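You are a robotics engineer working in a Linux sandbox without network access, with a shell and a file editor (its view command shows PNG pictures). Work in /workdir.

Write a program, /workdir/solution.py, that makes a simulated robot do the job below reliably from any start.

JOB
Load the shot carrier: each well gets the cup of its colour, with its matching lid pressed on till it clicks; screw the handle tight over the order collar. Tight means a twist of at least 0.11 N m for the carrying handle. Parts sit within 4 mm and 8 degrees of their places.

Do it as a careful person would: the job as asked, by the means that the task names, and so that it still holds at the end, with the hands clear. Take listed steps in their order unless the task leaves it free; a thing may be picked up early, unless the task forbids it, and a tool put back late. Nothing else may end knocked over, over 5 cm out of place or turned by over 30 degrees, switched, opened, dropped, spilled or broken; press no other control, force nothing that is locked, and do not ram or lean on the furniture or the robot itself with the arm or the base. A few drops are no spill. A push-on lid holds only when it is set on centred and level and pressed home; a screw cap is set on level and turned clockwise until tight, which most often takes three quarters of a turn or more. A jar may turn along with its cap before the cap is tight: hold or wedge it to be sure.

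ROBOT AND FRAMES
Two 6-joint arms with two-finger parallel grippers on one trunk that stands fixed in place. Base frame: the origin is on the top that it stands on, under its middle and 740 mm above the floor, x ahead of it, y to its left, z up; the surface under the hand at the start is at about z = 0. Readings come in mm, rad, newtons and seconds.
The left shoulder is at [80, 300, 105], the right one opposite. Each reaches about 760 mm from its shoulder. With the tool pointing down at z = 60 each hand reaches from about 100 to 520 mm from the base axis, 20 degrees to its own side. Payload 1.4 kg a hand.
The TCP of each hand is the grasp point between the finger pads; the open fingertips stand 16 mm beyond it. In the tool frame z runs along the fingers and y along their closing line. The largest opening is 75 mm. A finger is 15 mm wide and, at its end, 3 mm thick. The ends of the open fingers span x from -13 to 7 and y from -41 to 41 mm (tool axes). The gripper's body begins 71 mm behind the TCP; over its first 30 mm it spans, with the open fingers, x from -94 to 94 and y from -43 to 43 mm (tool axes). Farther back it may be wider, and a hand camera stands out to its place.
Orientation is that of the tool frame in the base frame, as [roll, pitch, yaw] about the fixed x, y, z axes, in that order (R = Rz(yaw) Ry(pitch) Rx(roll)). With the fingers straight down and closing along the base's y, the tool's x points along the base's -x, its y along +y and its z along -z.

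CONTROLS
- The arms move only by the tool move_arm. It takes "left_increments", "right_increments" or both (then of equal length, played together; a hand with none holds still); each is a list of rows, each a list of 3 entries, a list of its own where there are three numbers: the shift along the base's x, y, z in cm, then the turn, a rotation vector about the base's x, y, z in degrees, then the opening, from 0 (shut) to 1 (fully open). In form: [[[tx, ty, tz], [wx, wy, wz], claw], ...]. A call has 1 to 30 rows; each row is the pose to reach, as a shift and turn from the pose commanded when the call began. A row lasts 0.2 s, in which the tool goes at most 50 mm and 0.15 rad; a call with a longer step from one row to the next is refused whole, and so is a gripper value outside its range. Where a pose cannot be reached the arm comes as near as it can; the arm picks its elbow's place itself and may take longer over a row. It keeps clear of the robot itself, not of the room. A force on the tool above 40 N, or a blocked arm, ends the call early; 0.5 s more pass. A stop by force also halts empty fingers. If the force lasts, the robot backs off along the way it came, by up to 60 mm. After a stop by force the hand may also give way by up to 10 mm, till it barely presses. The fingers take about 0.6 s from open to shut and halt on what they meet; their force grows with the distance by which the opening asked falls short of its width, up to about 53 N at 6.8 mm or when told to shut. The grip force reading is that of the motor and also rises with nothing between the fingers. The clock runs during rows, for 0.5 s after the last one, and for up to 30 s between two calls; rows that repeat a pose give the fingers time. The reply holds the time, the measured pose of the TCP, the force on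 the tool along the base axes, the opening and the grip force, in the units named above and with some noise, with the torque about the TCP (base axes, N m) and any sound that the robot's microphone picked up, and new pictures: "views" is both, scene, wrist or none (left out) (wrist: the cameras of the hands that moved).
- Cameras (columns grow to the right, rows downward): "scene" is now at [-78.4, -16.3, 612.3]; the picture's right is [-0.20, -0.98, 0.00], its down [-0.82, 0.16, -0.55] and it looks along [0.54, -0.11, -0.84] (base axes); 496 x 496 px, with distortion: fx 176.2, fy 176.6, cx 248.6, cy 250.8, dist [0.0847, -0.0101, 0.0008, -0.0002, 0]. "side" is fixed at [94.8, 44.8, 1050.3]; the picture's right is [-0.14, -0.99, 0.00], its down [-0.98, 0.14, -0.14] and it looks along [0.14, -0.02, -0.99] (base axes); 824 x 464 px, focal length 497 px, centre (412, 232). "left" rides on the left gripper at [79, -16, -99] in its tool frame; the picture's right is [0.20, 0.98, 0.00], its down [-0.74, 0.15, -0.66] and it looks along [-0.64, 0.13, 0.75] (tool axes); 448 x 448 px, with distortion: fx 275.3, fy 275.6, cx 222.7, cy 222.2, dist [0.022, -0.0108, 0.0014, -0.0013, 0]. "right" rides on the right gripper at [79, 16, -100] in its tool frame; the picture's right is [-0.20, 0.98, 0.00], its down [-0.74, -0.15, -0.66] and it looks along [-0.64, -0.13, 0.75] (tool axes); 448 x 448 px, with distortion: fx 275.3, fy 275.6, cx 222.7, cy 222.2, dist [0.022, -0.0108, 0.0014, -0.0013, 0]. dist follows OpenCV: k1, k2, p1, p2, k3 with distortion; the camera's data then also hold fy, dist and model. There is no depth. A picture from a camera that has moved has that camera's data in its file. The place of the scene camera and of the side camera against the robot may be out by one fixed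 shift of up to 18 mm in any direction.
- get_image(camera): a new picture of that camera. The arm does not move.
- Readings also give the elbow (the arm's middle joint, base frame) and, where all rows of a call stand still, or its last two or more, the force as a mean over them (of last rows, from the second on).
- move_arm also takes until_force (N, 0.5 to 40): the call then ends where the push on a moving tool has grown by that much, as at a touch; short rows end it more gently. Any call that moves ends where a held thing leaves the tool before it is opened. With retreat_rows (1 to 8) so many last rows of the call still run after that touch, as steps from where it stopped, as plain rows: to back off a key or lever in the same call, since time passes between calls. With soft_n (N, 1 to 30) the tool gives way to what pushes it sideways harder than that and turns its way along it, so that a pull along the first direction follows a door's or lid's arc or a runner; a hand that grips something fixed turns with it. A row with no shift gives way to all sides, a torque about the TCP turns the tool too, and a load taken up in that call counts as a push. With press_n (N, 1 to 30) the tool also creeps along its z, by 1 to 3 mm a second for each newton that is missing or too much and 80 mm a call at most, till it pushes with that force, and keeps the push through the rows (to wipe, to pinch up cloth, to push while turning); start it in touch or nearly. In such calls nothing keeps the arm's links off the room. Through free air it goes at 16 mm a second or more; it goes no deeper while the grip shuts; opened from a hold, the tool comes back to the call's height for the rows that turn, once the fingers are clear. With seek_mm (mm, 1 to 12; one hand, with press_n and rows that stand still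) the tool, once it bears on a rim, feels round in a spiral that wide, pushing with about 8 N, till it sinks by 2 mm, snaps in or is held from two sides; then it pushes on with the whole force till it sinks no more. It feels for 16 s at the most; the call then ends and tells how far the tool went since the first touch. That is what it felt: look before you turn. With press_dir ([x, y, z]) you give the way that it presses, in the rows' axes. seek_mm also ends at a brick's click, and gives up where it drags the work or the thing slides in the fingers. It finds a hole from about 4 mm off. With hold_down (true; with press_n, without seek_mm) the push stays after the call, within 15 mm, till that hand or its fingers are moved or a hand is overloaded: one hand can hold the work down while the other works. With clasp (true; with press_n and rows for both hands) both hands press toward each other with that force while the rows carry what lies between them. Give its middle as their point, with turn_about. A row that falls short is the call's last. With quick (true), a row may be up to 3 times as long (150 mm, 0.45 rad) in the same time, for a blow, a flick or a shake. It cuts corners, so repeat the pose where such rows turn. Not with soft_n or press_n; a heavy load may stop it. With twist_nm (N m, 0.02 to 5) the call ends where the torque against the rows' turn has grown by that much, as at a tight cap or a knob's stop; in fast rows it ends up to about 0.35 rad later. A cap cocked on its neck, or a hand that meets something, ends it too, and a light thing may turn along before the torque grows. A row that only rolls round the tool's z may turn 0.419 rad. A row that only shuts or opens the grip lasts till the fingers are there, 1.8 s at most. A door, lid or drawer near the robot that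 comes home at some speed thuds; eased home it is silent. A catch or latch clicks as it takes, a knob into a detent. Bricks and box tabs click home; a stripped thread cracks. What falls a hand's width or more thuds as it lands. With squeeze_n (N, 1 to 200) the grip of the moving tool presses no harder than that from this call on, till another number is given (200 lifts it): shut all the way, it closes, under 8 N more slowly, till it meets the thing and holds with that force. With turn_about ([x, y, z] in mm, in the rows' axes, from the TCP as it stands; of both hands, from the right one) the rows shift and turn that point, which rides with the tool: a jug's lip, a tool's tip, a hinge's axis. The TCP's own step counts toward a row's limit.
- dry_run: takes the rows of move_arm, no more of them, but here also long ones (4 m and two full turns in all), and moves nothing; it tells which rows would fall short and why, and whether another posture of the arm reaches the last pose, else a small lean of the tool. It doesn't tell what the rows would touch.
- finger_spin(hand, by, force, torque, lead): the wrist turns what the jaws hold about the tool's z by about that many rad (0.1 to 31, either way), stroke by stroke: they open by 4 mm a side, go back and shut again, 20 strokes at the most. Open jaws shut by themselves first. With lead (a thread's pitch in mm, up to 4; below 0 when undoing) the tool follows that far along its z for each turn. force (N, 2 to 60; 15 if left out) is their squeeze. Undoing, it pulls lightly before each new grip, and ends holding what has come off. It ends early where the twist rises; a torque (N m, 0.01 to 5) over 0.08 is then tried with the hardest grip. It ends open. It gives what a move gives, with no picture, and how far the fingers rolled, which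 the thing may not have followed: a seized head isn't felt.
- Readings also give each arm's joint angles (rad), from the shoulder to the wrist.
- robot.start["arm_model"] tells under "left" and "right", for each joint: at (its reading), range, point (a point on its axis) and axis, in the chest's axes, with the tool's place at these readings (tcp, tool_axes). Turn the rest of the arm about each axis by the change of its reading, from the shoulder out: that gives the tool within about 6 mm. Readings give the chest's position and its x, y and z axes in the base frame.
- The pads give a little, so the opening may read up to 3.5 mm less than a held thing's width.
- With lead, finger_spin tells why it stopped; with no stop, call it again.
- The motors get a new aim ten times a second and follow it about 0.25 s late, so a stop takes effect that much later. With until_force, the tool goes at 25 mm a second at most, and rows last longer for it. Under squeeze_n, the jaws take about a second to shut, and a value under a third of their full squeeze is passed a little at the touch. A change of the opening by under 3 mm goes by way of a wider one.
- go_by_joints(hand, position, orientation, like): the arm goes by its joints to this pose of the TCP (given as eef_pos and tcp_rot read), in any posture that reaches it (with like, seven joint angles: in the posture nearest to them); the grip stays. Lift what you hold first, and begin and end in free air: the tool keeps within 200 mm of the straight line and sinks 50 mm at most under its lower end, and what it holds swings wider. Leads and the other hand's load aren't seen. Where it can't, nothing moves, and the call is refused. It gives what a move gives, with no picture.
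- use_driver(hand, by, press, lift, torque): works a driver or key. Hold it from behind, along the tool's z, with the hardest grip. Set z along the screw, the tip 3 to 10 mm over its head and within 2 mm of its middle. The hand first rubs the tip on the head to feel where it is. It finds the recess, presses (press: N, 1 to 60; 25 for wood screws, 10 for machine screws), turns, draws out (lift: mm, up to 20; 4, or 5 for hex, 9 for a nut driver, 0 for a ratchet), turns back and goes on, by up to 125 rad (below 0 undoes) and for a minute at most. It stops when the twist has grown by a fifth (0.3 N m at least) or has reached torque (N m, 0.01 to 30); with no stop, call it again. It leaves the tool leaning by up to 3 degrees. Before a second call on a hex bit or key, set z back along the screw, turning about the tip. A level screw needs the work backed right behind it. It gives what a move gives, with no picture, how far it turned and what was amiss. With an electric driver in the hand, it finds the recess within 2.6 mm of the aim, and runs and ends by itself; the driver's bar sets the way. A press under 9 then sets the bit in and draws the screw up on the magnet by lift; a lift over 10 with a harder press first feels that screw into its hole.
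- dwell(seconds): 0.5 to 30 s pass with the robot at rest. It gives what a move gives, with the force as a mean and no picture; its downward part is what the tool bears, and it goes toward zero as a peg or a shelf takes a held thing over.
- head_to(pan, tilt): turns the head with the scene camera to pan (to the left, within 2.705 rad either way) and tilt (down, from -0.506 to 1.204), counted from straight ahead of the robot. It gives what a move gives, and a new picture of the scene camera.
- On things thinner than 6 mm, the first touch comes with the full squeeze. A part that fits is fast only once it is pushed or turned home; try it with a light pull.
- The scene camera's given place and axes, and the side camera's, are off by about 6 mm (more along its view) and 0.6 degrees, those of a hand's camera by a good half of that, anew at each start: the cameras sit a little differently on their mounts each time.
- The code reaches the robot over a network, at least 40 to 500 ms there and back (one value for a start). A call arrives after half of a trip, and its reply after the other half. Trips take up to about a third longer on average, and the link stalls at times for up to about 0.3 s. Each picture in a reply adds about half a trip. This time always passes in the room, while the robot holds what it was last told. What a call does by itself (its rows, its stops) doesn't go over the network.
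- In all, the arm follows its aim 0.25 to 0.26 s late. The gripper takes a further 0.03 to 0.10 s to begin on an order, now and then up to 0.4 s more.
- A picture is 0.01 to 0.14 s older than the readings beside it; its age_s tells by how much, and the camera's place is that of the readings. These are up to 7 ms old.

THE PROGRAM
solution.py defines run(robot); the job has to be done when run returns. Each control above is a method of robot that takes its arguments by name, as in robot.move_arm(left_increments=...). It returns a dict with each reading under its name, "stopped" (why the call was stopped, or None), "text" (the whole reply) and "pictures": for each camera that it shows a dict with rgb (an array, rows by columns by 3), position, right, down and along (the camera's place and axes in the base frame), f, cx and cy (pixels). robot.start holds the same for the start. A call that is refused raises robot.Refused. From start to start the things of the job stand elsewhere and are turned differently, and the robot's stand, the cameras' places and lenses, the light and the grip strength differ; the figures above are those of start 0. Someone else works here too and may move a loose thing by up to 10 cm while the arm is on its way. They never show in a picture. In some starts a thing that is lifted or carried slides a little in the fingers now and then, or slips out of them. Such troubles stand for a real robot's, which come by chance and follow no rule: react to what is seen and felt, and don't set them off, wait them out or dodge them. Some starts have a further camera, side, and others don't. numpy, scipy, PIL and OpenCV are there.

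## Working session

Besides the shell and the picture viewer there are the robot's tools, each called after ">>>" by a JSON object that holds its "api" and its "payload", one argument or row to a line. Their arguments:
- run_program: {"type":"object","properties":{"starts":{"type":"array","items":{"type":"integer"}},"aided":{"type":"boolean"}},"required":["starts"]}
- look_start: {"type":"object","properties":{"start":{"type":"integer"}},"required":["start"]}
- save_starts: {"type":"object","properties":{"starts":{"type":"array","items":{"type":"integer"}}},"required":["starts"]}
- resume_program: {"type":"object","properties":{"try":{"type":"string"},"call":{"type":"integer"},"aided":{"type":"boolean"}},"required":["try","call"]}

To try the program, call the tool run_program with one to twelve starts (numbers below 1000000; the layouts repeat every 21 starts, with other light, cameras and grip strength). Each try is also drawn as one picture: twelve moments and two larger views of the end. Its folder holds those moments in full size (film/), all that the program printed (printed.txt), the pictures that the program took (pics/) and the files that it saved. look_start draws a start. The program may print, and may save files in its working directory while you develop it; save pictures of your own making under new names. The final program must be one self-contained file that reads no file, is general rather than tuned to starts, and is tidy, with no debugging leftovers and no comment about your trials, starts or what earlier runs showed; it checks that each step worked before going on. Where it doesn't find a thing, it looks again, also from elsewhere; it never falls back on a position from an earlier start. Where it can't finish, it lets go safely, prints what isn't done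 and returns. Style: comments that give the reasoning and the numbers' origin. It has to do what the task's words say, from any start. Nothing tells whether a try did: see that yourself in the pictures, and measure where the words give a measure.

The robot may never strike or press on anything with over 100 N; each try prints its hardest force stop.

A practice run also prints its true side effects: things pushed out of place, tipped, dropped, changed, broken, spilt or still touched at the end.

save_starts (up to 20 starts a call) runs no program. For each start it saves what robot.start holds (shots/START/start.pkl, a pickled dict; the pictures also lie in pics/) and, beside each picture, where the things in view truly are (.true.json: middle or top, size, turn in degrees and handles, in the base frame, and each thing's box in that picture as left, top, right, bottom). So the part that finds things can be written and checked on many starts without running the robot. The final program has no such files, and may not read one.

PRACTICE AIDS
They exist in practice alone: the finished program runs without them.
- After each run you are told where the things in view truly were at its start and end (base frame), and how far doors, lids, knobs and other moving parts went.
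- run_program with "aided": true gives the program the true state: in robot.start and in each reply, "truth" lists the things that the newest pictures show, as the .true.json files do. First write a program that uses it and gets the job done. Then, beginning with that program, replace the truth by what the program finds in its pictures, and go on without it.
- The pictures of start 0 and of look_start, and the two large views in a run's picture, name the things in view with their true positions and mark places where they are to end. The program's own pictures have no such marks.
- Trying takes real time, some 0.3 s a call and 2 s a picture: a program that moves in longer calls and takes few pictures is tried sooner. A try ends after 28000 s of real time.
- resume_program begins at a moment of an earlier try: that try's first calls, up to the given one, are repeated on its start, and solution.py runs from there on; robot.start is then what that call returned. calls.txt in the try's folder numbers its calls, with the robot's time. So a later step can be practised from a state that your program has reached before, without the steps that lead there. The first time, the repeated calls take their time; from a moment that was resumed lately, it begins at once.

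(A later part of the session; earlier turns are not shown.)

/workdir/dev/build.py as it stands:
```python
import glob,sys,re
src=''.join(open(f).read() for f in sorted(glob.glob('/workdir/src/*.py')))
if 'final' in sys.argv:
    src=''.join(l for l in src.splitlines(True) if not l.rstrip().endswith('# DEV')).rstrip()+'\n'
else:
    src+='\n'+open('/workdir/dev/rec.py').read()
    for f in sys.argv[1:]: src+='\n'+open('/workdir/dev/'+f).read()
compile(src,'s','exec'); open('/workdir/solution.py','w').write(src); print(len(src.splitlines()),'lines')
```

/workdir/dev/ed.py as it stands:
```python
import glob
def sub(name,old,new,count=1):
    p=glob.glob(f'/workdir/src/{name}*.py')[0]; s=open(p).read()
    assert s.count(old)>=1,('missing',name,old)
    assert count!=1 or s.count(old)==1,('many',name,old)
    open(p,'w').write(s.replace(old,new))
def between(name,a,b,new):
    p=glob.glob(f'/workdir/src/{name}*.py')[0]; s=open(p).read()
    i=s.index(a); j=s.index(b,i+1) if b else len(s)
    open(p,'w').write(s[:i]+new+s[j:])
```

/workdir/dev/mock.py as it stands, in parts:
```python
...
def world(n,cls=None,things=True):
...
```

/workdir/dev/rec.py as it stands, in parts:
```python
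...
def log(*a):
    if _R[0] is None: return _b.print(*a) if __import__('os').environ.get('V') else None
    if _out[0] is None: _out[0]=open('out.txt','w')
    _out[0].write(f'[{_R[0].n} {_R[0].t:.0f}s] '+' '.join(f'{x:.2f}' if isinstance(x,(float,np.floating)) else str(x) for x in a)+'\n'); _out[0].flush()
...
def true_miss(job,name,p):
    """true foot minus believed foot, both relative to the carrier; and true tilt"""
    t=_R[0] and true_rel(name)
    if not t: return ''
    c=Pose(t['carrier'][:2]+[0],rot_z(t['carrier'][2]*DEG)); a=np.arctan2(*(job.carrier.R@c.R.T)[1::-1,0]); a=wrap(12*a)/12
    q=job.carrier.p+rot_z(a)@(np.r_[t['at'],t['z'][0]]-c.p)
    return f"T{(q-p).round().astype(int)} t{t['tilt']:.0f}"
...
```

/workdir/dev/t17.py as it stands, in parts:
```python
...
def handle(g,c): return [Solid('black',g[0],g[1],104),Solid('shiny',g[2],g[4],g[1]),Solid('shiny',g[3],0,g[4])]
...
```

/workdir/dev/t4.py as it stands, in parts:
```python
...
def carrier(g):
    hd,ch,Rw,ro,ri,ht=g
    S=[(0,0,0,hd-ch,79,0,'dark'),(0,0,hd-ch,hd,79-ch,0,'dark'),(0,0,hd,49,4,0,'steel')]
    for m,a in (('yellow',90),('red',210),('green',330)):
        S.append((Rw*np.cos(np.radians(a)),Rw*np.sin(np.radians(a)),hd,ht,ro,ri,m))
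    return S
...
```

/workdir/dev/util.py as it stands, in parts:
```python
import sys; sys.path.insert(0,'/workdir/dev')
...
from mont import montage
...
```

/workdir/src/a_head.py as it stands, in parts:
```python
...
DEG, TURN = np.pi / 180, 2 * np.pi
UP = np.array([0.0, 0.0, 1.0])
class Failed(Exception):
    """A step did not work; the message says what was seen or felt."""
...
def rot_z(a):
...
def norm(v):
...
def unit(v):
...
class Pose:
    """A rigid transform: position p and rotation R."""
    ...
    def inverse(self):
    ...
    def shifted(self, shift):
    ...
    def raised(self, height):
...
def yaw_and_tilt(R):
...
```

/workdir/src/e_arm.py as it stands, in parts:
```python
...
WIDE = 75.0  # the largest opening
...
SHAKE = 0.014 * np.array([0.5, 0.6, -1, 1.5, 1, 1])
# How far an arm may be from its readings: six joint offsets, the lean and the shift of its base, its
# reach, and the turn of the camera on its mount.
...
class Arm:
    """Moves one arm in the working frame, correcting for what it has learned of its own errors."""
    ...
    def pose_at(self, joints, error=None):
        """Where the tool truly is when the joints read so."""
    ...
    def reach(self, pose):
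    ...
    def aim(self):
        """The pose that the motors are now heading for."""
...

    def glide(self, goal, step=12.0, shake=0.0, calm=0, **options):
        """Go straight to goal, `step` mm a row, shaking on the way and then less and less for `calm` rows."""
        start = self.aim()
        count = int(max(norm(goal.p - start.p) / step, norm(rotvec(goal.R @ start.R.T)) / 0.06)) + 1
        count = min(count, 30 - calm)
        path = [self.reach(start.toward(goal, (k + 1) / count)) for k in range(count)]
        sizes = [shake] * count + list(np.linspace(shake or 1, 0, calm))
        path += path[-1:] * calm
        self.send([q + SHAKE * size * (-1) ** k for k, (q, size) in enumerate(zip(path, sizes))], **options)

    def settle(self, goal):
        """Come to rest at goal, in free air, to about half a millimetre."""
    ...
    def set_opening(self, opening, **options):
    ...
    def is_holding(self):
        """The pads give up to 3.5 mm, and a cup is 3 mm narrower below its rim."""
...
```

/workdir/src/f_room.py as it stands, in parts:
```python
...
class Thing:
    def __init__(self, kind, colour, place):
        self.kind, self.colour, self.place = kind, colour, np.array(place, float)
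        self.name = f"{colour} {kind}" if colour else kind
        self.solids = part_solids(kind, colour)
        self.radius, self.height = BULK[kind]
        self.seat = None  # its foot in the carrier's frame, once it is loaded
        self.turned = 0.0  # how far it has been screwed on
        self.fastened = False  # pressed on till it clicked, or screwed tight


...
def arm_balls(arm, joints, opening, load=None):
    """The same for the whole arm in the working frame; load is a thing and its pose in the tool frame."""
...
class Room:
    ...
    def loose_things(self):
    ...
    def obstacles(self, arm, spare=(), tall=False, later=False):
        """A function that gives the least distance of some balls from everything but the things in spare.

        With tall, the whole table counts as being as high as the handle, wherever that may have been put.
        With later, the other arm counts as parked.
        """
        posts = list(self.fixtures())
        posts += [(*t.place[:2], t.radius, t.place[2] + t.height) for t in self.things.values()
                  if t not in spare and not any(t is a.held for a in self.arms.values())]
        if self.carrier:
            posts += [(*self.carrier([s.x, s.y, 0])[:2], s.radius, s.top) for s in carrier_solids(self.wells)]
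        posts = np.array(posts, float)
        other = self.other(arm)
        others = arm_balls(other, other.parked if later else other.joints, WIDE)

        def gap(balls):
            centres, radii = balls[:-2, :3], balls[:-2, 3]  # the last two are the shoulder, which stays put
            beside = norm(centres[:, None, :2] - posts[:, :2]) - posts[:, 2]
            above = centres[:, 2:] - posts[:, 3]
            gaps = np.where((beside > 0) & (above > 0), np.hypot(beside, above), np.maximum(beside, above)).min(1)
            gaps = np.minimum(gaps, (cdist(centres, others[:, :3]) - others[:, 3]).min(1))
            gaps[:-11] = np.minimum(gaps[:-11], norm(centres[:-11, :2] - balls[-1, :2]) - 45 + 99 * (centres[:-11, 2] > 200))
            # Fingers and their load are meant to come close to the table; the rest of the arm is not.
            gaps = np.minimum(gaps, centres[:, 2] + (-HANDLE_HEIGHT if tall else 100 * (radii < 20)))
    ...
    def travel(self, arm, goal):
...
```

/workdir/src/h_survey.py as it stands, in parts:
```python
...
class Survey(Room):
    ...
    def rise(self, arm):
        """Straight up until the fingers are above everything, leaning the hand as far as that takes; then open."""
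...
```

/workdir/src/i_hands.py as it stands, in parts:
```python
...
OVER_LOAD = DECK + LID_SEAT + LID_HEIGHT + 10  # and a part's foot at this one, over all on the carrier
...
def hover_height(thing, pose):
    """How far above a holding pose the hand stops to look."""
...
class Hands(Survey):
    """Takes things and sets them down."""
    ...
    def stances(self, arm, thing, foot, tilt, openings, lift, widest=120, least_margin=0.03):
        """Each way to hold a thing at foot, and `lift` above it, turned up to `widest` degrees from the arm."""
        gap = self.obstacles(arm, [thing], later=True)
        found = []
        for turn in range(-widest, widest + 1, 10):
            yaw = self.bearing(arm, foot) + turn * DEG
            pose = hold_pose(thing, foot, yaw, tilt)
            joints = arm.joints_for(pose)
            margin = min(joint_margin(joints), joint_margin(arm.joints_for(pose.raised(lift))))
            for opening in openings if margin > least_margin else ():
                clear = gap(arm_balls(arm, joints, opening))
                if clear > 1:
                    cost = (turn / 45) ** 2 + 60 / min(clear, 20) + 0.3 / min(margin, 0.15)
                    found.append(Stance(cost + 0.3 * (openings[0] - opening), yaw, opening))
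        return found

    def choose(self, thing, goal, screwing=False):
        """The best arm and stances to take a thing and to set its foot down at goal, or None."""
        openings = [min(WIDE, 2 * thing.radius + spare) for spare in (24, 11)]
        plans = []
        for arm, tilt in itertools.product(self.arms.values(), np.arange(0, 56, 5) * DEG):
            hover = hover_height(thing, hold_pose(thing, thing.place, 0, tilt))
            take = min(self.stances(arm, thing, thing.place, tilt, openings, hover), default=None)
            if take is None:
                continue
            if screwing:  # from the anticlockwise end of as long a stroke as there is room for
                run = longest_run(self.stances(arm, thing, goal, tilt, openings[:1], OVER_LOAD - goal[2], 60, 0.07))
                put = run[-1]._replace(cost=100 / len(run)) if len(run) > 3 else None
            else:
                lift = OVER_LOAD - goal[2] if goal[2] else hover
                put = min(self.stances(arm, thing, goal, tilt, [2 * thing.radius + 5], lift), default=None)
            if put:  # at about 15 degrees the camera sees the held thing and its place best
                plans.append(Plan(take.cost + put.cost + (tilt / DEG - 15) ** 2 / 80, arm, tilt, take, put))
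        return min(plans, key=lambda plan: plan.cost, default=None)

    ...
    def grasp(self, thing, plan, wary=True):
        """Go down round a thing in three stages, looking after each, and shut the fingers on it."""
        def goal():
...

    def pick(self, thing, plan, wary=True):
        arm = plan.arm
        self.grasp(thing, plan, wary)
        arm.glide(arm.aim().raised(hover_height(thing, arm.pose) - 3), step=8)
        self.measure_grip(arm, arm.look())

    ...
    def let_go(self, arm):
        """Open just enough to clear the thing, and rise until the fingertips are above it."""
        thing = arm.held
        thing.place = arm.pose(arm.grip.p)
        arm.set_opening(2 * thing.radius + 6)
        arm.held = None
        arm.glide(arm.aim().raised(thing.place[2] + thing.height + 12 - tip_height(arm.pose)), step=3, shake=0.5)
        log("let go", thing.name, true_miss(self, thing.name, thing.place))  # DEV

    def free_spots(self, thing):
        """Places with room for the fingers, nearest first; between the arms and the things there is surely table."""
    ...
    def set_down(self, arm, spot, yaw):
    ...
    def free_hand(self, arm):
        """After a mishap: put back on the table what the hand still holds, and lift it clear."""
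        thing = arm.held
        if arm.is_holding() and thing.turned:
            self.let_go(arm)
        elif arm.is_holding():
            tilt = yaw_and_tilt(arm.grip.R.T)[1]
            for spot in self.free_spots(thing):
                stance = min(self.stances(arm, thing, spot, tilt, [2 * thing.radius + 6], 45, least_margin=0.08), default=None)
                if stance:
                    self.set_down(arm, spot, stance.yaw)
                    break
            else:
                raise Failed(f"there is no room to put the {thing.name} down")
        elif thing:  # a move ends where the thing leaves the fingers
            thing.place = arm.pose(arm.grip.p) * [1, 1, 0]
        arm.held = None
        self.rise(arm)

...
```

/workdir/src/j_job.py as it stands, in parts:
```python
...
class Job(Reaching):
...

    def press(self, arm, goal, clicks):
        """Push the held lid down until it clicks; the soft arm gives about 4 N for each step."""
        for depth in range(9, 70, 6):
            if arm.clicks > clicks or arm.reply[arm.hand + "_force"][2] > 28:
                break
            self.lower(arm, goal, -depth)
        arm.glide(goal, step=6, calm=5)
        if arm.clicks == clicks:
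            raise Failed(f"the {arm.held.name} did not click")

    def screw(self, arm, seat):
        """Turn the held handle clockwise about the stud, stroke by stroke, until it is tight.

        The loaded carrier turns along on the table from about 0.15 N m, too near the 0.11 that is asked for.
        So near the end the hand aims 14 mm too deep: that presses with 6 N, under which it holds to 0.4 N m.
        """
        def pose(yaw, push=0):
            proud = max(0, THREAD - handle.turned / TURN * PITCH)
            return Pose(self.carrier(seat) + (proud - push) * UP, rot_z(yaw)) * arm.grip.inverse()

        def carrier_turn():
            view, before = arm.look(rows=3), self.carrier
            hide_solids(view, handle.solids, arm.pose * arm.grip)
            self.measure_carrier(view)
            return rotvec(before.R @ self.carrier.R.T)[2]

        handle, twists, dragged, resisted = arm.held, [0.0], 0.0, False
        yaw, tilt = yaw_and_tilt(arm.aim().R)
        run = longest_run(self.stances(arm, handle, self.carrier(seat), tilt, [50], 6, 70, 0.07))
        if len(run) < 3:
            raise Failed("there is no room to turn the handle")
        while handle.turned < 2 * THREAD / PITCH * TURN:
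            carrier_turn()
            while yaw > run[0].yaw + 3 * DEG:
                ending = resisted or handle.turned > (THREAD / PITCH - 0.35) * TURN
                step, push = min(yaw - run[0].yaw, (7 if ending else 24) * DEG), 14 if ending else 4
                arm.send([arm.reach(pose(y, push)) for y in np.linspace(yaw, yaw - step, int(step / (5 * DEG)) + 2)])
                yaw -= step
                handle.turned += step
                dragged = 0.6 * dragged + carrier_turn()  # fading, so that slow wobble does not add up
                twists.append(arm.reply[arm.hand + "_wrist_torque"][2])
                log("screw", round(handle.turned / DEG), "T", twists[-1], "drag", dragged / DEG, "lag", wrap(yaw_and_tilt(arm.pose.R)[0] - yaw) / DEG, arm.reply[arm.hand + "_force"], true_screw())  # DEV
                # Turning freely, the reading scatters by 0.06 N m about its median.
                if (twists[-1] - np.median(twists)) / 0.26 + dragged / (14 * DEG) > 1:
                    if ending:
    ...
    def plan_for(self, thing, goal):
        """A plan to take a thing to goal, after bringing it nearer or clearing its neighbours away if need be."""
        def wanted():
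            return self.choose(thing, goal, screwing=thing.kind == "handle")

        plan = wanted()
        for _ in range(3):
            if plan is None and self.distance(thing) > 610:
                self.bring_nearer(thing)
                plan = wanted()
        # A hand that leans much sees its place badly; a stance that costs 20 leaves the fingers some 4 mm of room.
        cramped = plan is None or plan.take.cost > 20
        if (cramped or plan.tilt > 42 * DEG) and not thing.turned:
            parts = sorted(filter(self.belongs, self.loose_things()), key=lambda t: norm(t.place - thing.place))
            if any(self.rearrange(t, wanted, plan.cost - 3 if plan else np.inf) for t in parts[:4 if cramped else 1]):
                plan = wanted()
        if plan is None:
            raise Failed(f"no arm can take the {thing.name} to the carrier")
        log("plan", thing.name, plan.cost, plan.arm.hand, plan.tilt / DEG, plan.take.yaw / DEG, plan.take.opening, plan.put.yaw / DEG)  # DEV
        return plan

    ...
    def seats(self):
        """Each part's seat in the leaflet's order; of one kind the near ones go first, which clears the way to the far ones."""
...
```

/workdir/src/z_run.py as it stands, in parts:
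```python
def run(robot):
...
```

```bash
cd /workdir/dev; cat > /tmp/e.py <<'E'
from ed import *
# force-correct pushing
sub('e_','# How far an arm may be from its readings','''STIFFNESS = 1000.0 * np.array([80, 80, 80, 10, 10, 10])  # N mm for each rad that a joint is held from its aim
# How far an arm may be from its readings''')
sub('e_','    def glide(self, goal','''    def bearing_down(self, pose, force):
        """The aim that pushes the held thing straight down with a force, while its seat holds the tool at pose.

        Merely aiming lower would also push outward with half that force, which tips a cup out of its well.
        """
        joints = self.reach(pose)
        levers = [(self.pose_at(joints + e)(self.grip.p) - self.pose_at(joints - e)(self.grip.p))[2] / 2e-3
                  for e in 1e-3 * np.eye(6)]
        return self.pose_at(joints - force * np.array(levers) / STIFFNESS)

    def glide(self, goal''')
between('j_','    def press(self','    def screw(self','''    def press(self, arm, goal, clicks):
        """Push the held lid down harder and harder until it clicks, which takes about 12 N."""
        for force in np.arange(4, 27, 2.5):
            skid = norm((arm.pose(arm.grip.p) - goal(arm.grip.p))[:2])
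            if arm.clicks > clicks or skid > 5:
                break
            arm.glide(arm.bearing_down(goal, force), step=2, shake=0.7, calm=5)
            log("pressed", force, (rot_z(-yaw_and_tilt(goal.R)[0]) @ (arm.pose(arm.grip.p) - goal(arm.grip.p))).round(1), arm.reply[arm.hand + "_force"], true_miss(self, arm.held.name, goal(arm.grip.p)))  # DEV
        arm.glide(goal, step=6, calm=5)
        if arm.clicks == clicks:
            raise Failed(f"the {arm.held.name} did not click")

''')
sub('j_','''        So near the end the hand aims 14 mm too deep: that presses with 6 N, under which it holds to 0.4 N m.
''','''        So the hand presses it down with 6 N, under which it holds to 0.4 N m.
''')
sub('j_','''            return Pose(self.carrier(seat) + (proud - push) * UP, rot_z(yaw)) * arm.grip.inverse()
''','''            return arm.bearing_down(Pose(self.carrier(seat) + proud * UP, rot_z(yaw)) * arm.grip.inverse(), push)
''')
sub('j_','''                step, push = min(yaw - run[0].yaw, (7 if ending else 24) * DEG), 14 if ending else 4
''','''                step = min(yaw - run[0].yaw, (7 if ending else 24) * DEG)
                push = 6 if ending else min(6, 2 + handle.turned)  # lightly while the thread catches
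''')
sub('j_','handle, twists, dragged, resisted = arm.held, [0.0], 0.0, False','handle, twists, dragged, resisted = arm.held, arm.held.twists, 0.0, False')
sub('f_','''        self.turned = 0.0  # how far it has been screwed on
''','''        self.turned, self.twists = 0.0, [0.0]  # how far it has been screwed on, and the torques felt on the way
''')
# clearance
sub('f_','''        self.seat = None  # its foot''','''        self.berth = self.radius + 8 * (kind == "handle")  # the handle topples at a touch
        self.seat = None  # its foot''')
sub('f_','posts += [(*t.place[:2], t.radius, t.place','posts += [(*t.place[:2], t.berth, t.place')
sub('f_','''other.joints, WIDE)
''','''other.joints, WIDE)
        others[:, 3] += 30  # the robot halts its arms about 20 mm from each other
''')
sub('i_h','''            for opening in openings if margin > least_margin else ():
                clear = gap(arm_balls(arm, joints, opening))
''','''            if margin < least_margin:
                continue
            clear_when_shut = gap(arm_balls(arm, joints, 2 * thing.radius))
            for opening in openings:
                clear = min(gap(arm_balls(arm, joints, opening)), clear_when_shut)
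''')
sub('i_h','''    def pick(self, thing, plan, wary=True):
        arm = plan.arm
        self.grasp(thing, plan, wary)
        arm.glide(arm.aim().raised(hover_height(thing, arm.pose) - 3), step=8)
''','''    def crowding(self, thing):
        """The taller neighbours that a thing could catch on as it is lifted."""
        return [t for t in self.loose_things()
                if t.height > thing.height and norm((t.place - thing.place)[:2]) < t.berth + thing.radius + 5]

    def pick(self, thing, plan, wary=True):
        arm = plan.arm
        away = unit(sum(((thing.place - t.place) * [1, 1, 0] for t in self.crowding(thing)), np.zeros(3)))
        self.grasp(thing, plan, wary)
        arm.glide(arm.aim().shifted((hover_height(thing, arm.pose) - 3) * UP + 12 * away), step=8)
''')
sub('j_','cramped = plan is None or plan.take.cost > 20\n','cramped = plan is None or plan.take.cost > 20\n')
sub('i_h','''            if take is None:
                continue
''','''            if take is None:
                continue
            take = take._replace(cost=take.cost + 20 * len(self.crowding(thing)))
''')
between('i_h','        elif arm.is_holding():\n            tilt','        arm.held = None\n        self.rise(arm)','''        elif arm.is_holding():
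            tilt = yaw_and_tilt(arm.grip.R.T)[1]
            choices = [(stance.cost + norm(spot - thing.place) / 50, stance.yaw, tuple(spot))
                       for spot in self.free_spots(thing)[:40]
                       for stance in self.stances(arm, thing, spot, tilt, [2 * thing.radius + 6], 45, 60)]
            if not choices:
                raise Failed(f"there is no room to put the {thing.name} down")
            _, yaw, spot = min(choices)
            self.set_down(arm, spot, yaw)
''')
sub('i_h','''        thing = arm.held
        if arm.is_holding() and thing.turned:''','''        thing = arm.held
        if thing:  # a move ends where the thing leaves the fingers
            thing.place = arm.pose(arm.grip.p) * [1, 1, 0]
        if arm.is_holding() and thing.turned:''')
E
PYTHONPATH=. python3 /tmp/e.py; cat t19.py; timeout 500 python3 t19.py 2>&1 | cut -c1-200 | tail -25
```

```text
from mock import *
for n in range(21):
    t=time.time(); job=world(n,Job); o=[]
    steps=[("collar", DECK * UP)]+[(c+' cup',w) for c,w in job.wells.items()]+[(c+' lid',w+44*UP) for c,w in job.wells.items()]+[('handle',40*UP)]
    for name,seat in steps:
        th=job.things[name]; p=job.choose(th,job.carrier(seat),name=='handle')
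        o.append(f'{p.arm.hand[0]}{p.tilt/DEG:.0f}/{p.cost:.0f}' if p else 'NONE-'+name)
        if p:
            try:
                a=p.arm; job.park(job.other(a)); g=hold_pose(th,th.place,p.take.yaw,p.tilt); job.travel(a,g.raised(hover_height(th,g))); a.settle(g)
                a.grip=a.pose.inverse()*Pose(th.place,rot_z(p.take.yaw)); a.held=th; a.set_opening(2*th.radius); a.glide(a.aim().raised(hover_height(th,a.pose)-3))
                goal=Pose(job.carrier(seat),rot_z(p.put.yaw))*a.grip.inverse(); job.travel(a,goal.raised(OVER_LOAD-seat[2]-3)); a.settle(goal); log=lambda *a:0; job.let_go(a); a.set_opening(75)
            except Failed as e: o.append(repr(e)); a.held=None
        if name=='handle' and p:
            b=job.bearing(p.arm,job.carrier.p); ys=[(s[1]-b)/DEG for s in longest_run(job.stances(p.arm,th,job.carrier(seat),p.tilt,[50],3,70,0.07))]; o.append(f'{min(ys):.0f}..{max(ys):.0f}')
        th.seat=seat; th.place=job.carrier(seat)
    for a in job.arms.values(): job.rise(a); job.park(a); o.append(desc(a).split()[1])
    print(n,*o,job.robot.rows,'%.1fs'%(time.time()-t))
0 r20/29 r30/19 r10/13 r10/13 r15/27 r25/28 r15/27 r25/14 -70..70 r200 r200 945 7.2s
1 r20/29 NONE-yellow cup r20/14 l40/21 r20/27 l45/109 r15/27 l35/21 -50..50 r200 r200 1041 7.6s
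2 r20/27 l30/17 l15/13 r10/13 r15/32 r10/27 r15/27 l40/23 -60..60 r200 r200 1093 8.5s
3 r25/27 l10/13 l10/14 r10/14 l15/27 r15/27 r15/27 r15/13 -70..70 r200 r200 1013 9.4s
4 r20/27 r25/15 r10/14 r25/16 r20/27 r20/27 r35/34 r30/17 -70..70 r200 r200 911 6.8s
5 r20/27 r20/14 r20/15 l20/16 r15/27 r15/27 l20/27 r25/14 -70..70 r200 r200 1067 8.2s
6 r25/29 l10/13 l10/13 l10/14 r15/27 r15/27 r15/27 l20/13 -70..70 r200 r200 1070 7.9s
7 l20/27 l10/13 l10/13 l15/13 r25/30 r15/27 l15/27 l35/18 -70..70 r200 r200 1072 8.6s
8 l15/27 l15/13 l10/13 l15/13 l15/27 l15/27 l15/27 l30/17 -70..70 r200 r200 954 7.8s
9 NONE-collar r10/13 l10/13 l10/13 r25/30 r15/27 r25/28 l20/13 -70..70 r200 r200 1003 6.9s
10 r15/27 r15/14 l10/14 l20/14 r15/27 l15/27 r15/27 r30/16 -70..70 r200 r200 1037 8.0s
11 r20/28 r10/13 r15/13 r25/15 r15/27 r15/27 NONE-green lid r25/14 -70..70 r200 r200 801 6.0s
12 r25/27 r20/15 r15/14 l15/13 r15/27 r15/27 r15/27 r15/13 -70..70 r200 r200 1035 7.9s
13 r25/28 l15/13 l15/14 r20/14 l15/27 r25/28 r15/27 l30/16 -70..70 r200 r200 1198 8.4s
14 r25/27 l20/15 r15/13 r30/17 r25/29 r15/27 r25/29 r35/21 -60..60 r200 r200 1020 7.2s
15 r20/27 l15/13 r10/13 l25/16 l15/27 r15/27 r20/28 r30/19 -60..60 r200 r200 1041 8.3s
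16 r15/28 l20/14 r25/16 r20/14 r15/27 r15/27 r15/33 r25/15 -70..70 r200 r200 1020 7.2s
17 r25/27 l20/14 l20/14 l10/13 r15/27 r15/27 r10/28 r15/13 -70..70 r200 r200 1060 7.0s
18 l25/27 l10/14 l5/15 l10/13 r35/34 l15/27 l10/27 l50/29 -70..70 r200 r200 1123 7.6s
19 r25/27 l30/18 l15/13 l20/15 r15/27 l15/27 r15/27 r25/15 -60..60 r200 r200 1108 8.0s
20 l25/27 l20/14 r20/14 l10/14 r15/27 r15/27 r15/27 l25/15 -60..60 r200 r200 1071 7.8s
```

```bash
cd /workdir/dev; cat > /tmp/e.py <<'E'
from ed import *
sub('i_h','clear_when_shut = gap(arm_balls(arm, joints, 2 * thing.radius))','clear_when_shut = gap(arm_balls(arm, joints, 2 * thing.radius + 5))')
E
PYTHONPATH=. python3 /tmp/e.py; cat > t41.py <<'E'
from mock import *
import lib
# whole-job planning on the mock, with relays
ev=[]
lib.log=lambda *a: ev.append('RELAY '+a[1]+str(a[2][:2])) if a[0]=='relay' else ev.append('PINCH') if a[0]=='pinch miss' else ev.append('SLIDE') if a[0]=='beside' else None
Hands.locate=lambda *a:1; Hands.measure_grip=lambda *a:1; Hands.strays=lambda *a:[]; Arm.is_holding=lambda s: s.held is not None
def whole(job):
    for name,seat in job.seats().items():
        th=job.things[name]; seat=seat+4*UP*(name=='handle')
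        try:
            p=job.plan_for(th,job.carrier(seat)); a=p.arm; ev.append(f'{a.hand[0]}{p.tilt/DEG:.0f}/{p.take.cost:.0f}')
            job.pick(th,p); goal=Pose(job.carrier(seat),rot_z(p.put.yaw))*a.grip.inverse(); job.travel(a,goal.raised(OVER_LOAD-seat[2]-3)); a.settle(goal)
            if th.kind=='lid': a.glide(a.bearing_down(goal,26)); a.glide(goal)
            job.let_go(a); a.set_opening(75)
        except Failed as e:
            ev.append('FAIL '+str(e))
            for a in job.arms.values(): a.held=None
        th.seat=seat; th.place=job.carrier(seat)
if __name__=='__main__':
  for n in map(int,sys.argv[1:]) if len(sys.argv)>1 else range(21):
    t=time.time(); ev.clear(); job=world(n,Job); whole(job); print(n,*ev,'%.0fs'%(time.time()-t))
E
timeout 550 python3 t41.py | cut -c1-220
```

```text
0 r20/6 r30/7 r10/5 r10/5 r15/5 r15/5 r25/5 r25/5 8s
1 r20/7 r20/5 l40/5 SLIDE PINCH r40/5 RELAY handle[150. -30.] r20/6 r20/5 r15/5 r25/5 32s
2 r20/5 r10/5 l15/5 l30/5 r15/10 r10/5 r20/5 l40/6 8s
3 r25/5 l10/5 r10/5 l10/5 l15/5 r15/5 r15/5 r15/5 9s
4 r20/5 r25/5 r10/5 r25/6 r20/5 r20/5 r35/7 r30/5 6s
5 r20/5 l20/6 r20/6 r20/6 r15/5 r15/5 l20/5 r25/5 8s
6 r20/7 l10/6 l10/5 l10/5 r15/5 r15/5 r15/5 l20/5 8s
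7 l20/5 l15/5 l10/5 l10/5 r25/6 r15/6 l15/5 l35/5 8s
8 l15/5 l15/5 l10/5 l15/5 l15/5 l15/5 l15/5 l30/7 8s
9 RELAY handle[390. 180.] l20/5 l5/6 r10/5 l5/6 r15/5 r15/5 r25/5 l15/5 24s
10 r15/5 r15/5 l20/5 l10/6 r15/5 l15/5 r15/5 r30/5 8s
11 r20/5 r10/5 r15/5 r25/5 r15/5 r15/5 PINCH r25/6 r25/5 6s
12 r25/5 r15/5 r20/6 l15/5 r15/6 r15/5 r15/5 r15/5 7s
13 r25/5 l15/5 l15/5 r20/5 r15/5 r25/5 l15/5 l30/5 8s
14 r25/5 l20/6 r15/5 r30/5 r15/5 r25/5 r25/5 r35/5 7s
15 r20/5 l25/5 r10/5 l15/5 r15/5 l15/5 r20/5 r30/5 8s
16 r15/5 l20/5 r20/5 r25/6 r15/5 r15/5 r15/10 r25/5 6s
17 r25/5 l20/5 l10/5 l20/5 r15/5 r15/6 r15/5 r15/5 6s
18 l25/5 l5/6 l10/6 l10/5 l15/5 l15/5 r35/6 RELAY handle[330. -30.] l15/5 18s
19 r25/5 l20/6 l30/5 l15/5 r15/5 r15/5 l15/5 r25/5 7s
20 l25/5 l10/6 l20/5 r20/5 r15/6 r15/5 r15/5 l25/5 7s
```

```bash
cd /workdir/dev; python3 build.py
```

```text
1826 lines
```

>>> {"api": "run_program", "payload": {
  "starts": [22,33,39,56],
  "aided": true
}}

```text
start 22: the program ran to its end; ended at 1249 s after 507 calls; force stops 0; side effects: none; picture: runs/026_start22/film.png
truly, at the start (base frame, mm): shot carrier middle [415.0, -53.0, 25.0], turned -169.0 degrees; green shot cup middle [600.0, 57.0, 26.0], turned -107.0 degrees; yellow shot cup middle [767.0, 37.0, 26.0], turned -104.0 degrees; red shot cup middle [511.0, -194.0, 26.0], turned -122.0 degrees; order collar middle [309.0, -210.0, 10.0], turned 114.0 degrees; green shot lid middle [255.0, 5.0, 6.0], turned -146.0 degrees; yellow shot lid middle [276.0, 154.0, 6.0], turned -166.0 degrees; red shot lid middle [76.0, -123.0, 6.0], turned -44.0 degrees; carrying handle middle [87.0, -160.0, 52.0], turned 127.0 degrees; leaflet middle [444.0, -357.0, 133.0], turned -180.0 degrees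; blue shot lid middle [170.0, -100.0, 6.0], turned 180.0 degrees; blue shot cup middle [730.0, -120.0, 26.0], turned 180.0 degrees
truly, at the end (base frame, mm): shot carrier middle [415.0, -52.0, 25.0], turned -170.0 degrees; green shot cup middle [368.0, -34.0, 42.0], turned -130.0 degrees; yellow shot cup middle [422.0, -101.0, 42.0], turned -102.0 degrees; red shot cup middle [452.0, -20.0, 42.0], turned -101.0 degrees; order collar middle [415.0, -52.0, 26.0], turned 158.0 degrees; green shot lid middle [368.0, -34.0, 66.0], turned -139.0 degrees; yellow shot lid middle [422.0, -101.0, 66.0], turned 158.0 degrees; red shot lid middle [452.0, -20.0, 66.0], turned -68.0 degrees; carrying handle middle [415.0, -52.0, 88.0], turned 143.0 degrees; leaflet middle [444.0, -357.0, 133.0], turned -180.0 degrees; blue shot lid middle [170.0, -100.0, 6.0], turned 180.0 degrees
The carrier is loaded and its handle is tight.

start 33: the program ran to its end; ended at 976 s after 405 calls; force stops 0; side effects: none; picture: runs/026_start33/film.png
truly, at the start (base frame, mm): shot carrier middle [325.0, -108.0, 25.0], turned 178.0 degrees; green shot cup middle [412.0, 89.0, 26.0], turned -117.0 degrees; yellow shot cup middle [90.0, -63.0, 26.0], turned -27.0 degrees; red shot cup middle [146.0, 157.0, 26.0], turned -168.0 degrees; order collar middle [460.0, -175.0, 10.0], turned -156.0 degrees; green shot lid middle [247.0, -425.0, 6.0], turned 130.0 degrees; yellow shot lid middle [418.0, -422.0, 6.0], turned -115.0 degrees; red shot lid middle [135.0, -180.0, 6.0], turned -169.0 degrees; carrying handle middle [252.0, 74.0, 52.0], turned 53.0 degrees; blue shot cup middle [370.0, 230.0, 26.0], turned -90.0 degrees; blue shot lid middle [350.0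, -330.0, 6.0], turned -90.0 degrees; leaflet middle [609.0, -40.0, 133.0], turned -90.0 degrees
truly, at the end (base frame, mm): shot carrier middle [324.0, -107.0, 25.0], turned 176.0 degrees; green shot cup middle [282.0, -80.0, 42.0], turned -148.0 degrees; yellow shot cup middle [320.0, -157.0, 42.0], turned -127.0 degrees; red shot cup middle [368.0, -86.0, 42.0], turned 114.0 degrees; order collar middle [324.0, -107.0, 26.0], turned -149.0 degrees; green shot lid middle [282.0, -80.0, 66.0], turned -148.0 degrees; yellow shot lid middle [320.0, -157.0, 66.0], turned -67.0 degrees; red shot lid middle [368.0, -86.0, 66.0], turned -157.0 degrees; carrying handle middle [324.0, -107.0, 88.0], turned 66.0 degrees; blue shot lid middle [350.0, -330.0, 6.0], turned -90.0 degrees; blue shot cup middle [370.0, 230.0, 26.0], turned -90.0 degrees
The carrier is loaded and its handle is tight.

start 39: the program ran to its end; ended at 1025 s after 429 calls; force stops 0; side effects: none; picture: runs/026_start39/film.png
truly, at the start (base frame, mm): shot carrier middle [395.0, 199.0, 25.0], turned 87.0 degrees; green shot cup middle [135.0, 96.0, 26.0], turned 178.0 degrees; yellow shot cup middle [219.0, 293.0, 26.0], turned 83.0 degrees; red shot cup middle [162.0, 375.0, 26.0], turned -114.0 degrees; order collar middle [343.0, 72.0, 10.0], turned 139.0 degrees; green shot lid middle [216.0, 201.0, 6.0], turned -32.0 degrees; yellow shot lid middle [597.0, -171.0, 6.0], turned -43.0 degrees; red shot lid middle [161.0, -115.0, 6.0], turned -156.0 degrees; carrying handle middle [395.0, -231.0, 52.0], turned 22.0 degrees; blue shot cup middle [420.0, 430.0, 26.0], turned -90.0 degrees; blue shot lid middle [400.0, -130.0, 6.0], turned -90.0 degrees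; leaflet middle [631.0, 125.0, 133.0], turned -84.0 degrees
truly, at the end (base frame, mm): shot carrier middle [395.0, 199.0, 25.0], turned 87.0 degrees; green shot cup middle [421.0, 241.0, 42.0], turned -117.0 degrees; yellow shot cup middle [345.0, 202.0, 42.0], turned 24.0 degrees; red shot cup middle [417.0, 154.0, 42.0], turned 141.0 degrees; order collar middle [395.0, 199.0, 26.0], turned 152.0 degrees; green shot lid middle [421.0, 241.0, 66.0], turned -39.0 degrees; yellow shot lid middle [345.0, 202.0, 66.0], turned -16.0 degrees; red shot lid middle [417.0, 154.0, 66.0], turned -100.0 degrees; carrying handle middle [395.0, 199.0, 88.0], turned 131.0 degrees; blue shot cup middle [420.0, 430.0, 26.0], turned -90.0 degrees; blue shot lid middle [400.0, -130.0, 6.0], turned -90.0 degrees
The carrier is loaded and its handle is tight.

start 56: the program ran to its end; ended at 1016 s after 468 calls; force stops 0; side effects: none; picture: runs/026_start56/film.png
truly, at the start (base frame, mm): shot carrier middle [455.0, -6.0, 25.0], turned 5.0 degrees; green shot cup middle [217.0, -61.0, 26.0], turned -24.0 degrees; yellow shot cup middle [200.0, 232.0, 26.0], turned 21.0 degrees; red shot cup middle [202.0, 65.0, 26.0], turned 62.0 degrees; order collar middle [307.0, -26.0, 10.0], turned -6.0 degrees; green shot lid middle [310.0, 168.0, 6.0], turned -31.0 degrees; yellow shot lid middle [304.0, -160.0, 6.0], turned 93.0 degrees; red shot lid middle [241.0, -283.0, 6.0], turned -160.0 degrees; carrying handle middle [398.0, -175.0, 52.0], turned -138.0 degrees; blue shot cup middle [420.0, 280.0, 26.0], turned -90.0 degrees; blue shot lid middle [400.0, -280.0, 6.0], turned -90.0 degrees; leaflet middle [659.0, 10.0, 133.0], turned -90.0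 degrees
truly, at the end (base frame, mm): shot carrier middle [458.0, -5.0, 25.0], turned 7.0 degrees; green shot cup middle [504.0, -24.0, 42.0], turned -46.0 degrees; yellow shot cup middle [453.0, 45.0, 42.0], turned -28.0 degrees; red shot cup middle [418.0, -34.0, 42.0], turned 29.0 degrees; order collar middle [458.0, -5.0, 26.0], turned -5.0 degrees; green shot lid middle [504.0, -24.0, 66.0], turned -57.0 degrees; yellow shot lid middle [453.0, 45.0, 66.0], turned 117.0 degrees; red shot lid middle [418.0, -34.0, 66.0], turned -97.0 degrees; carrying handle middle [458.0, -5.0, 88.0], turned -104.0 degrees; blue shot lid middle [400.0, -280.0, 6.0], turned -90.0 degrees; blue shot cup middle [420.0, 280.0, 26.0], turned -90.0 degrees
The carrier is loaded and its handle is tight.
```

```bash
cd /workdir/dev; ./s 26 60 150 | grep -v seek; ./o 26 | grep -E "==|pressed|plan .* lid" | cut -c1-110 | head -90; for s in 22 33 39 56; do ./o 26:$s | grep screw | tail -4 | cut -c1-120; done
```

```text
== 026_start22/out.txt
[166 455s] slid aside [-0.3 -2.8 0.6] T[9 5 -3] t0
[196 541s] ! move_arm {stopped: stopped in row 4 (right hand): the held thing left the tool; the commanded pose is now the measured one, stopped in ro
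[196 541s] FAILED the right arm did not get there: stopped in row 4 (right hand): the held thing left the tool; the commanded pose is now the measured
[218 594s] slid 0.53 0.86
[231 626s] relay handle [210. -210. 0.] right 0.00
[503 1240s] DONE
== 026_start33/out.txt
[401 966s] DONE
== 026_start39/out.txt
[55 118s] found red cup [168. 361. 0.] 0.71 T[-10 15 0] t0
[232 609s] relay handle [330. -60. 0.] right 15.00
[425 1015s] DONE
== 026_start56/out.txt
[234 574s] slid 0.60 0.78
[301 718s] carrier search 0.18 0.78
[333 776s] carrier search 0.32 0.80
[349 804s] carrier search 0.10 0.76
[365 834s] carrier search 0.17 0.78
[381 863s] carrier search 0.19 0.78
[397 892s] carrier search 0.17 0.72
[413 921s] carrier search 0.35 0.75
[429 950s] carrier search 0.08 0.73
[453 988s] carrier search 0.19 0.73
[463 1004s] DONE
== /workdir/runs/026_start22/out.txt
[248 694s] plan red lid 18.94 right 15.00 59.90 75.00 36.59
[266 743s] pressed 4.00 [0.1 0.7 -0.7] [-2.8, -1.8, 1.7] T[-1 1 0] t2
[267 746s] pressed 6.50 [0.2 1.5 -1.4] [1.4, 1.3, 6.2] T[-1 1 -1] t2
[268 748s] pressed 9.00 [-0.4 0.1 -2.3] [1.2, 2.2, 9.1] T[-1 1 -1] t1
[269 751s] pressed 11.50 [-0. 2.1 -3.4] [-3.4, -1.9, 8.4] T[-1 1 -1] t2
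[273 759s] plan yellow lid 18.25 right 20.00 65.98 75.00 29.62
[291 806s] pressed 4.00 [-0.3 2.2 -0.9] [0.1, -0.5, 3.3] T[-1 1 0] t3
[292 808s] pressed 6.50 [-0.2 1.8 -2. ] [0.4, 1, 6.3] T[-1 2 0] t3
[293 811s] pressed 9.00 [-0.7 1.9 -2.9] [-0.1, -1.6, 7.8] T[-1 1 -1] t3
[294 814s] pressed 11.50 [-0.8 3. -3.9] [-1.6, -0.7, 9.8] T[-1 2 -1] t2
[298 822s] plan green lid 17.85 left 15.00 -55.26 75.00 -46.75
[316 869s] pressed 4.00 [-1.2 -0.8 1.2] [0.2, 0.2, 4.2] T[-1 1 1] t0
[317 872s] pressed 6.50 [-1. -2. 1.] [8.6, -7.2, 11.1] T[0 1 1] t0
[318 875s] pressed 9.00 [-1. -1.5 0.6] [6, -7.3, 13.2] T[0 1 1] t0
[319 877s] pressed 11.50 [-1.5 -1.7 -0.9] [0.7, 1.4, 10.5] T[0 1 0] t0
== /workdir/runs/026_start33/out.txt
[152 399s] plan red lid 18.76 right 15.00 22.23 75.00 35.72
[170 455s] pressed 4.00 [0.4 0.6 -1.5] [0.5, 0.7, 1.8] T[-1 0 0] t1
[171 458s] pressed 6.50 [0.4 0.6 -2. ] [2.4, 1.4, 5.5] T[-1 0 0] t0
[172 460s] pressed 9.00 [-0. 0.3 -2.6] [-1, -1, 6] T[-1 0 0] t1
[173 463s] pressed 11.50 [-0.1 0.7 -3.4] [1, 0.2, 9.9] T[-1 0 0] t1
[174 465s] pressed 14.00 [-0. 0.8 -4.5] [-1.2, -0.5, 9.6] T[-1 0 -1] t0
[178 474s] plan green lid 17.86 right 15.00 -37.23 75.00 46.03
[194 521s] pressed 4.00 [0.5 1.1 -0.1] [1.2, 0.2, 4.1] T[-1 2 0] t1
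[195 523s] pressed 6.50 [0. 1.3 -0.5] [0.5, -0.6, 6.1] T[-1 1 0] t1
[196 526s] pressed 9.00 [-0.2 1. -1. ] [1.4, 1.1, 8.9] T[-1 1 0] t1
[197 528s] pressed 11.50 [-0.5 0.7 -2.5] [-0.7, 0.5, 10] T[-1 1 -1] t1
[201 537s] plan yellow lid 17.86 right 15.00 -20.42 75.00 29.30
[219 587s] pressed 4.00 [1.3 0.4 0.5] [0.1, 0.5, 4.2] T[0 1 1] t1
[220 589s] pressed 6.50 [1.1 0.6 -0.3] [-2.5, -1.1, 5.5] T[0 2 1] t1
[221 591s] pressed 9.00 [0.8 0.6 -0.5] [2, 0.4, 8.6] T[0 1 0] t1
[222 594s] pressed 11.50 [0.4 0.8 -1.6] [-0.3, -0.6, 9.4] T[0 1 0] t1
== /workdir/runs/026_start39/out.txt
[159 411s] plan green lid 18.31 left 15.00 -2.06 75.00 -7.81
[174 451s] pressed 4.00 [0.8 -0. -0.9] [1.1, -0.5, 3.3] T[0 -1 0] t1
[175 454s] pressed 6.50 [0.3 -0.2 -1.6] [-0.5, 0.6, 5.1] T[0 -1 0] t0
[176 456s] pressed 9.00 [0. -0.4 -2.1] [-0.4, -0.3, 6.6] T[-1 -1 0] t0
[177 459s] pressed 11.50 [-0.1 0.2 -2.6] [-1.6, -0.1, 9.5] T[-1 -1 0] t0
[178 461s] pressed 14.00 [0.1 0.9 -3.7] [2.8, -0.2, 11.6] T[0 -1 -1] t0
[182 470s] plan red lid 17.86 left 15.00 -77.82 75.00 -21.12
[199 516s] pressed 4.00 [0.7 -0.8 -0.4] [-2.9, 0.9, 2.1] T[0 -2 1] t1
[200 519s] pressed 6.50 [0.2 -1. -0.7] [1.2, -0.2, 6.3] T[0 -2 1] t1
[201 521s] pressed 9.00 [0.3 -0.4 -1.3] [1.4, 0.1, 8.5] T[0 -2 1] t1
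[202 524s] pressed 11.50 [-0.4 -0.9 -2.1] [-0.3, 0.7, 9] T[0 -2 0] t1
[203 526s] pressed 14.00 [-0.2 -1.4 -3.1] [0.8, 0.5, 12] T[0 -2 0] t0
[207 534s] plan yellow lid 24.89 right 35.00 44.28 75.00 61.49
[225 589s] pressed 4.00 [0.1 -0.7 -0.5] [0.7, -0.7, 4.2] T[1 0 2] t2
[226 592s] pressed 6.50 [-0.3 -0.6 -1.4] [0.4, 0.1, 5.7] T[0 1 1] t2
[227 596s] pressed 9.00 [-0.7 0.1 -2.5] [1.3, 2.3, 9.9] T[0 1 1] t2
[228 599s] pressed 11.50 [-1.7 -0.9 -4.2] [-2.3, -4.4, 8.3] T[0 1 1] t1
== /workdir/runs/026_start56/out.txt
[165 403s] plan red lid 18.60 right 15.00 -25.44 75.00 36.19
[192 470s] pressed 4.00 [-0.4 0.3 0.6] [-1, -0.8, 3.4] T[1 1 1] t4
[193 473s] pressed 6.50 [-0.4 0.2 -0.9] [-0.3, 1, 6] T[1 2 1] t1
[194 476s] pressed 9.00 [-0.7 -0.4 -2. ] [-5.4, -4.1, 5.7] T[1 2 1] t2
[195 479s] pressed 11.50 [-0.6 -1. -2.9] [5.6, 4.5, 11.9] T[1 1 1] t1
[199 486s] plan yellow lid 19.76 right 25.00 19.69 75.00 40.97
[215 527s] pressed 4.00 [0.5 0.5 0.1] [4.2, 2.8, 6.5] T[1 2 -1] t0
[216 530s] pressed 6.50 [0.2 0.6 -1.1] [-3.6, -3.2, 4.1] T[1 2 -1] t0
[217 533s] pressed 9.00 [-0.5 0.9 -1.7] [-2.8, -1.3, 7.5] T[1 1 -1] t0
[218 536s] pressed 11.50 [-0.6 0. -3.5] [-4, -3.2, 9] T[1 1 -2] t0
[222 545s] plan green lid 19.76 right 25.00 61.02 75.00 31.92
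[240 590s] pressed 4.00 [-0.4 -0.1 -1. ] [-2.8, -1.6, 3.2] T[1 0 -1] t1
[241 593s] pressed 6.50 [-0.8 0.3 -1.7] [1.3, 1.7, 8.5] T[1 0 -1] t1
[242 596s] pressed 9.00 [-1.2 0.1 -2.9] [-3.6, -2.5, 8.4] T[1 0 -1] t0
[243 599s] pressed 11.50 [-1.6 0.3 -4.6] [-4.1, -2.1, 7.2] T[1 0 -2] t0
[493 1223s] screw 1084 T 0.11 drag -0.04 lag 0.03 [-0.4, -3.9, 3.4] z36 t0 y158 c[415, -52, -170]
[495 1226s] screw 1091 T 0.15 drag 0.02 lag 0.53 [-1.1, -3.8, 2.8] z36 t0 y152 c[415, -52, -170]
[497 1229s] screw 1098 T 0.22 drag 0.13 lag 1.29 [-0.4, -2.1, 3.4] z36 t0 y148 c[415, -52, -170]
[499 1232s] screw 1105 T 0.36 drag -0.02 lag 2.27 [0.3, -3.6, 3.4] z36 t0 y143 c[415, -52, -170]
[391 948s] screw 1084 T 0.08 drag 0.03 lag 0.52 [-0.2, -1.1, 4.8] z36 t0 y85 c[325, -108, 177]
[393 952s] screw 1091 T 0.14 drag 0.19 lag 0.96 [-1.4, -2.1, 3.3] z36 t0 y79 c[325, -108, 177]
[395 955s] screw 1098 T 0.21 drag 1.04 lag 1.11 [-1.9, -3.1, 3.1] z36 t0 y72 c[324, -108, 176]
[397 958s] screw 1105 T 0.29 drag 1.14 lag 2.03 [-2.2, -3.7, 3.6] z36 t0 y66 c[324, -107, 176]
[415 999s] screw 1084 T 0.08 drag -0.26 lag 0.66 [-1.7, -0.3, 4.2] z36 t0 y150 c[395, 199, 87]
[417 1001s] screw 1091 T 0.12 drag -0.22 lag 0.63 [-3.8, -0.3, 1.7] z36 t0 y143 c[395, 199, 87]
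[419 1004s] screw 1098 T 0.25 drag -0.30 lag 1.49 [-2.1, -0.5, 3.4] z36 t0 y137 c[395, 199, 87]
[421 1007s] screw 1105 T 0.33 drag -0.08 lag 2.18 [-2, -0.5, 2.2] z36 t0 y131 c[395, 199, 87]
[447 974s] screw 1086 T 0.10 drag 0.11 lag 1.42 [-3.7, -4.7, 4.1] z36 t0 y-88 c[458, -5, 7]
[455 991s] screw 1093 T 0.19 drag 0.16 lag 0.72 [2.6, -0.2, 7.8] z36 t0 y-95 c[458, -5, 7]
[457 994s] screw 1100 T 0.27 drag 0.13 lag 1.46 [2.4, -1.5, 7.7] z36 t0 y-101 c[458, -5, 7]
[459 996s] screw 1107 T 0.42 drag 0.20 lag 1.96 [3.1, -1.6, 6.3] z36 t0 y-104 c[458, -5, 7]
```

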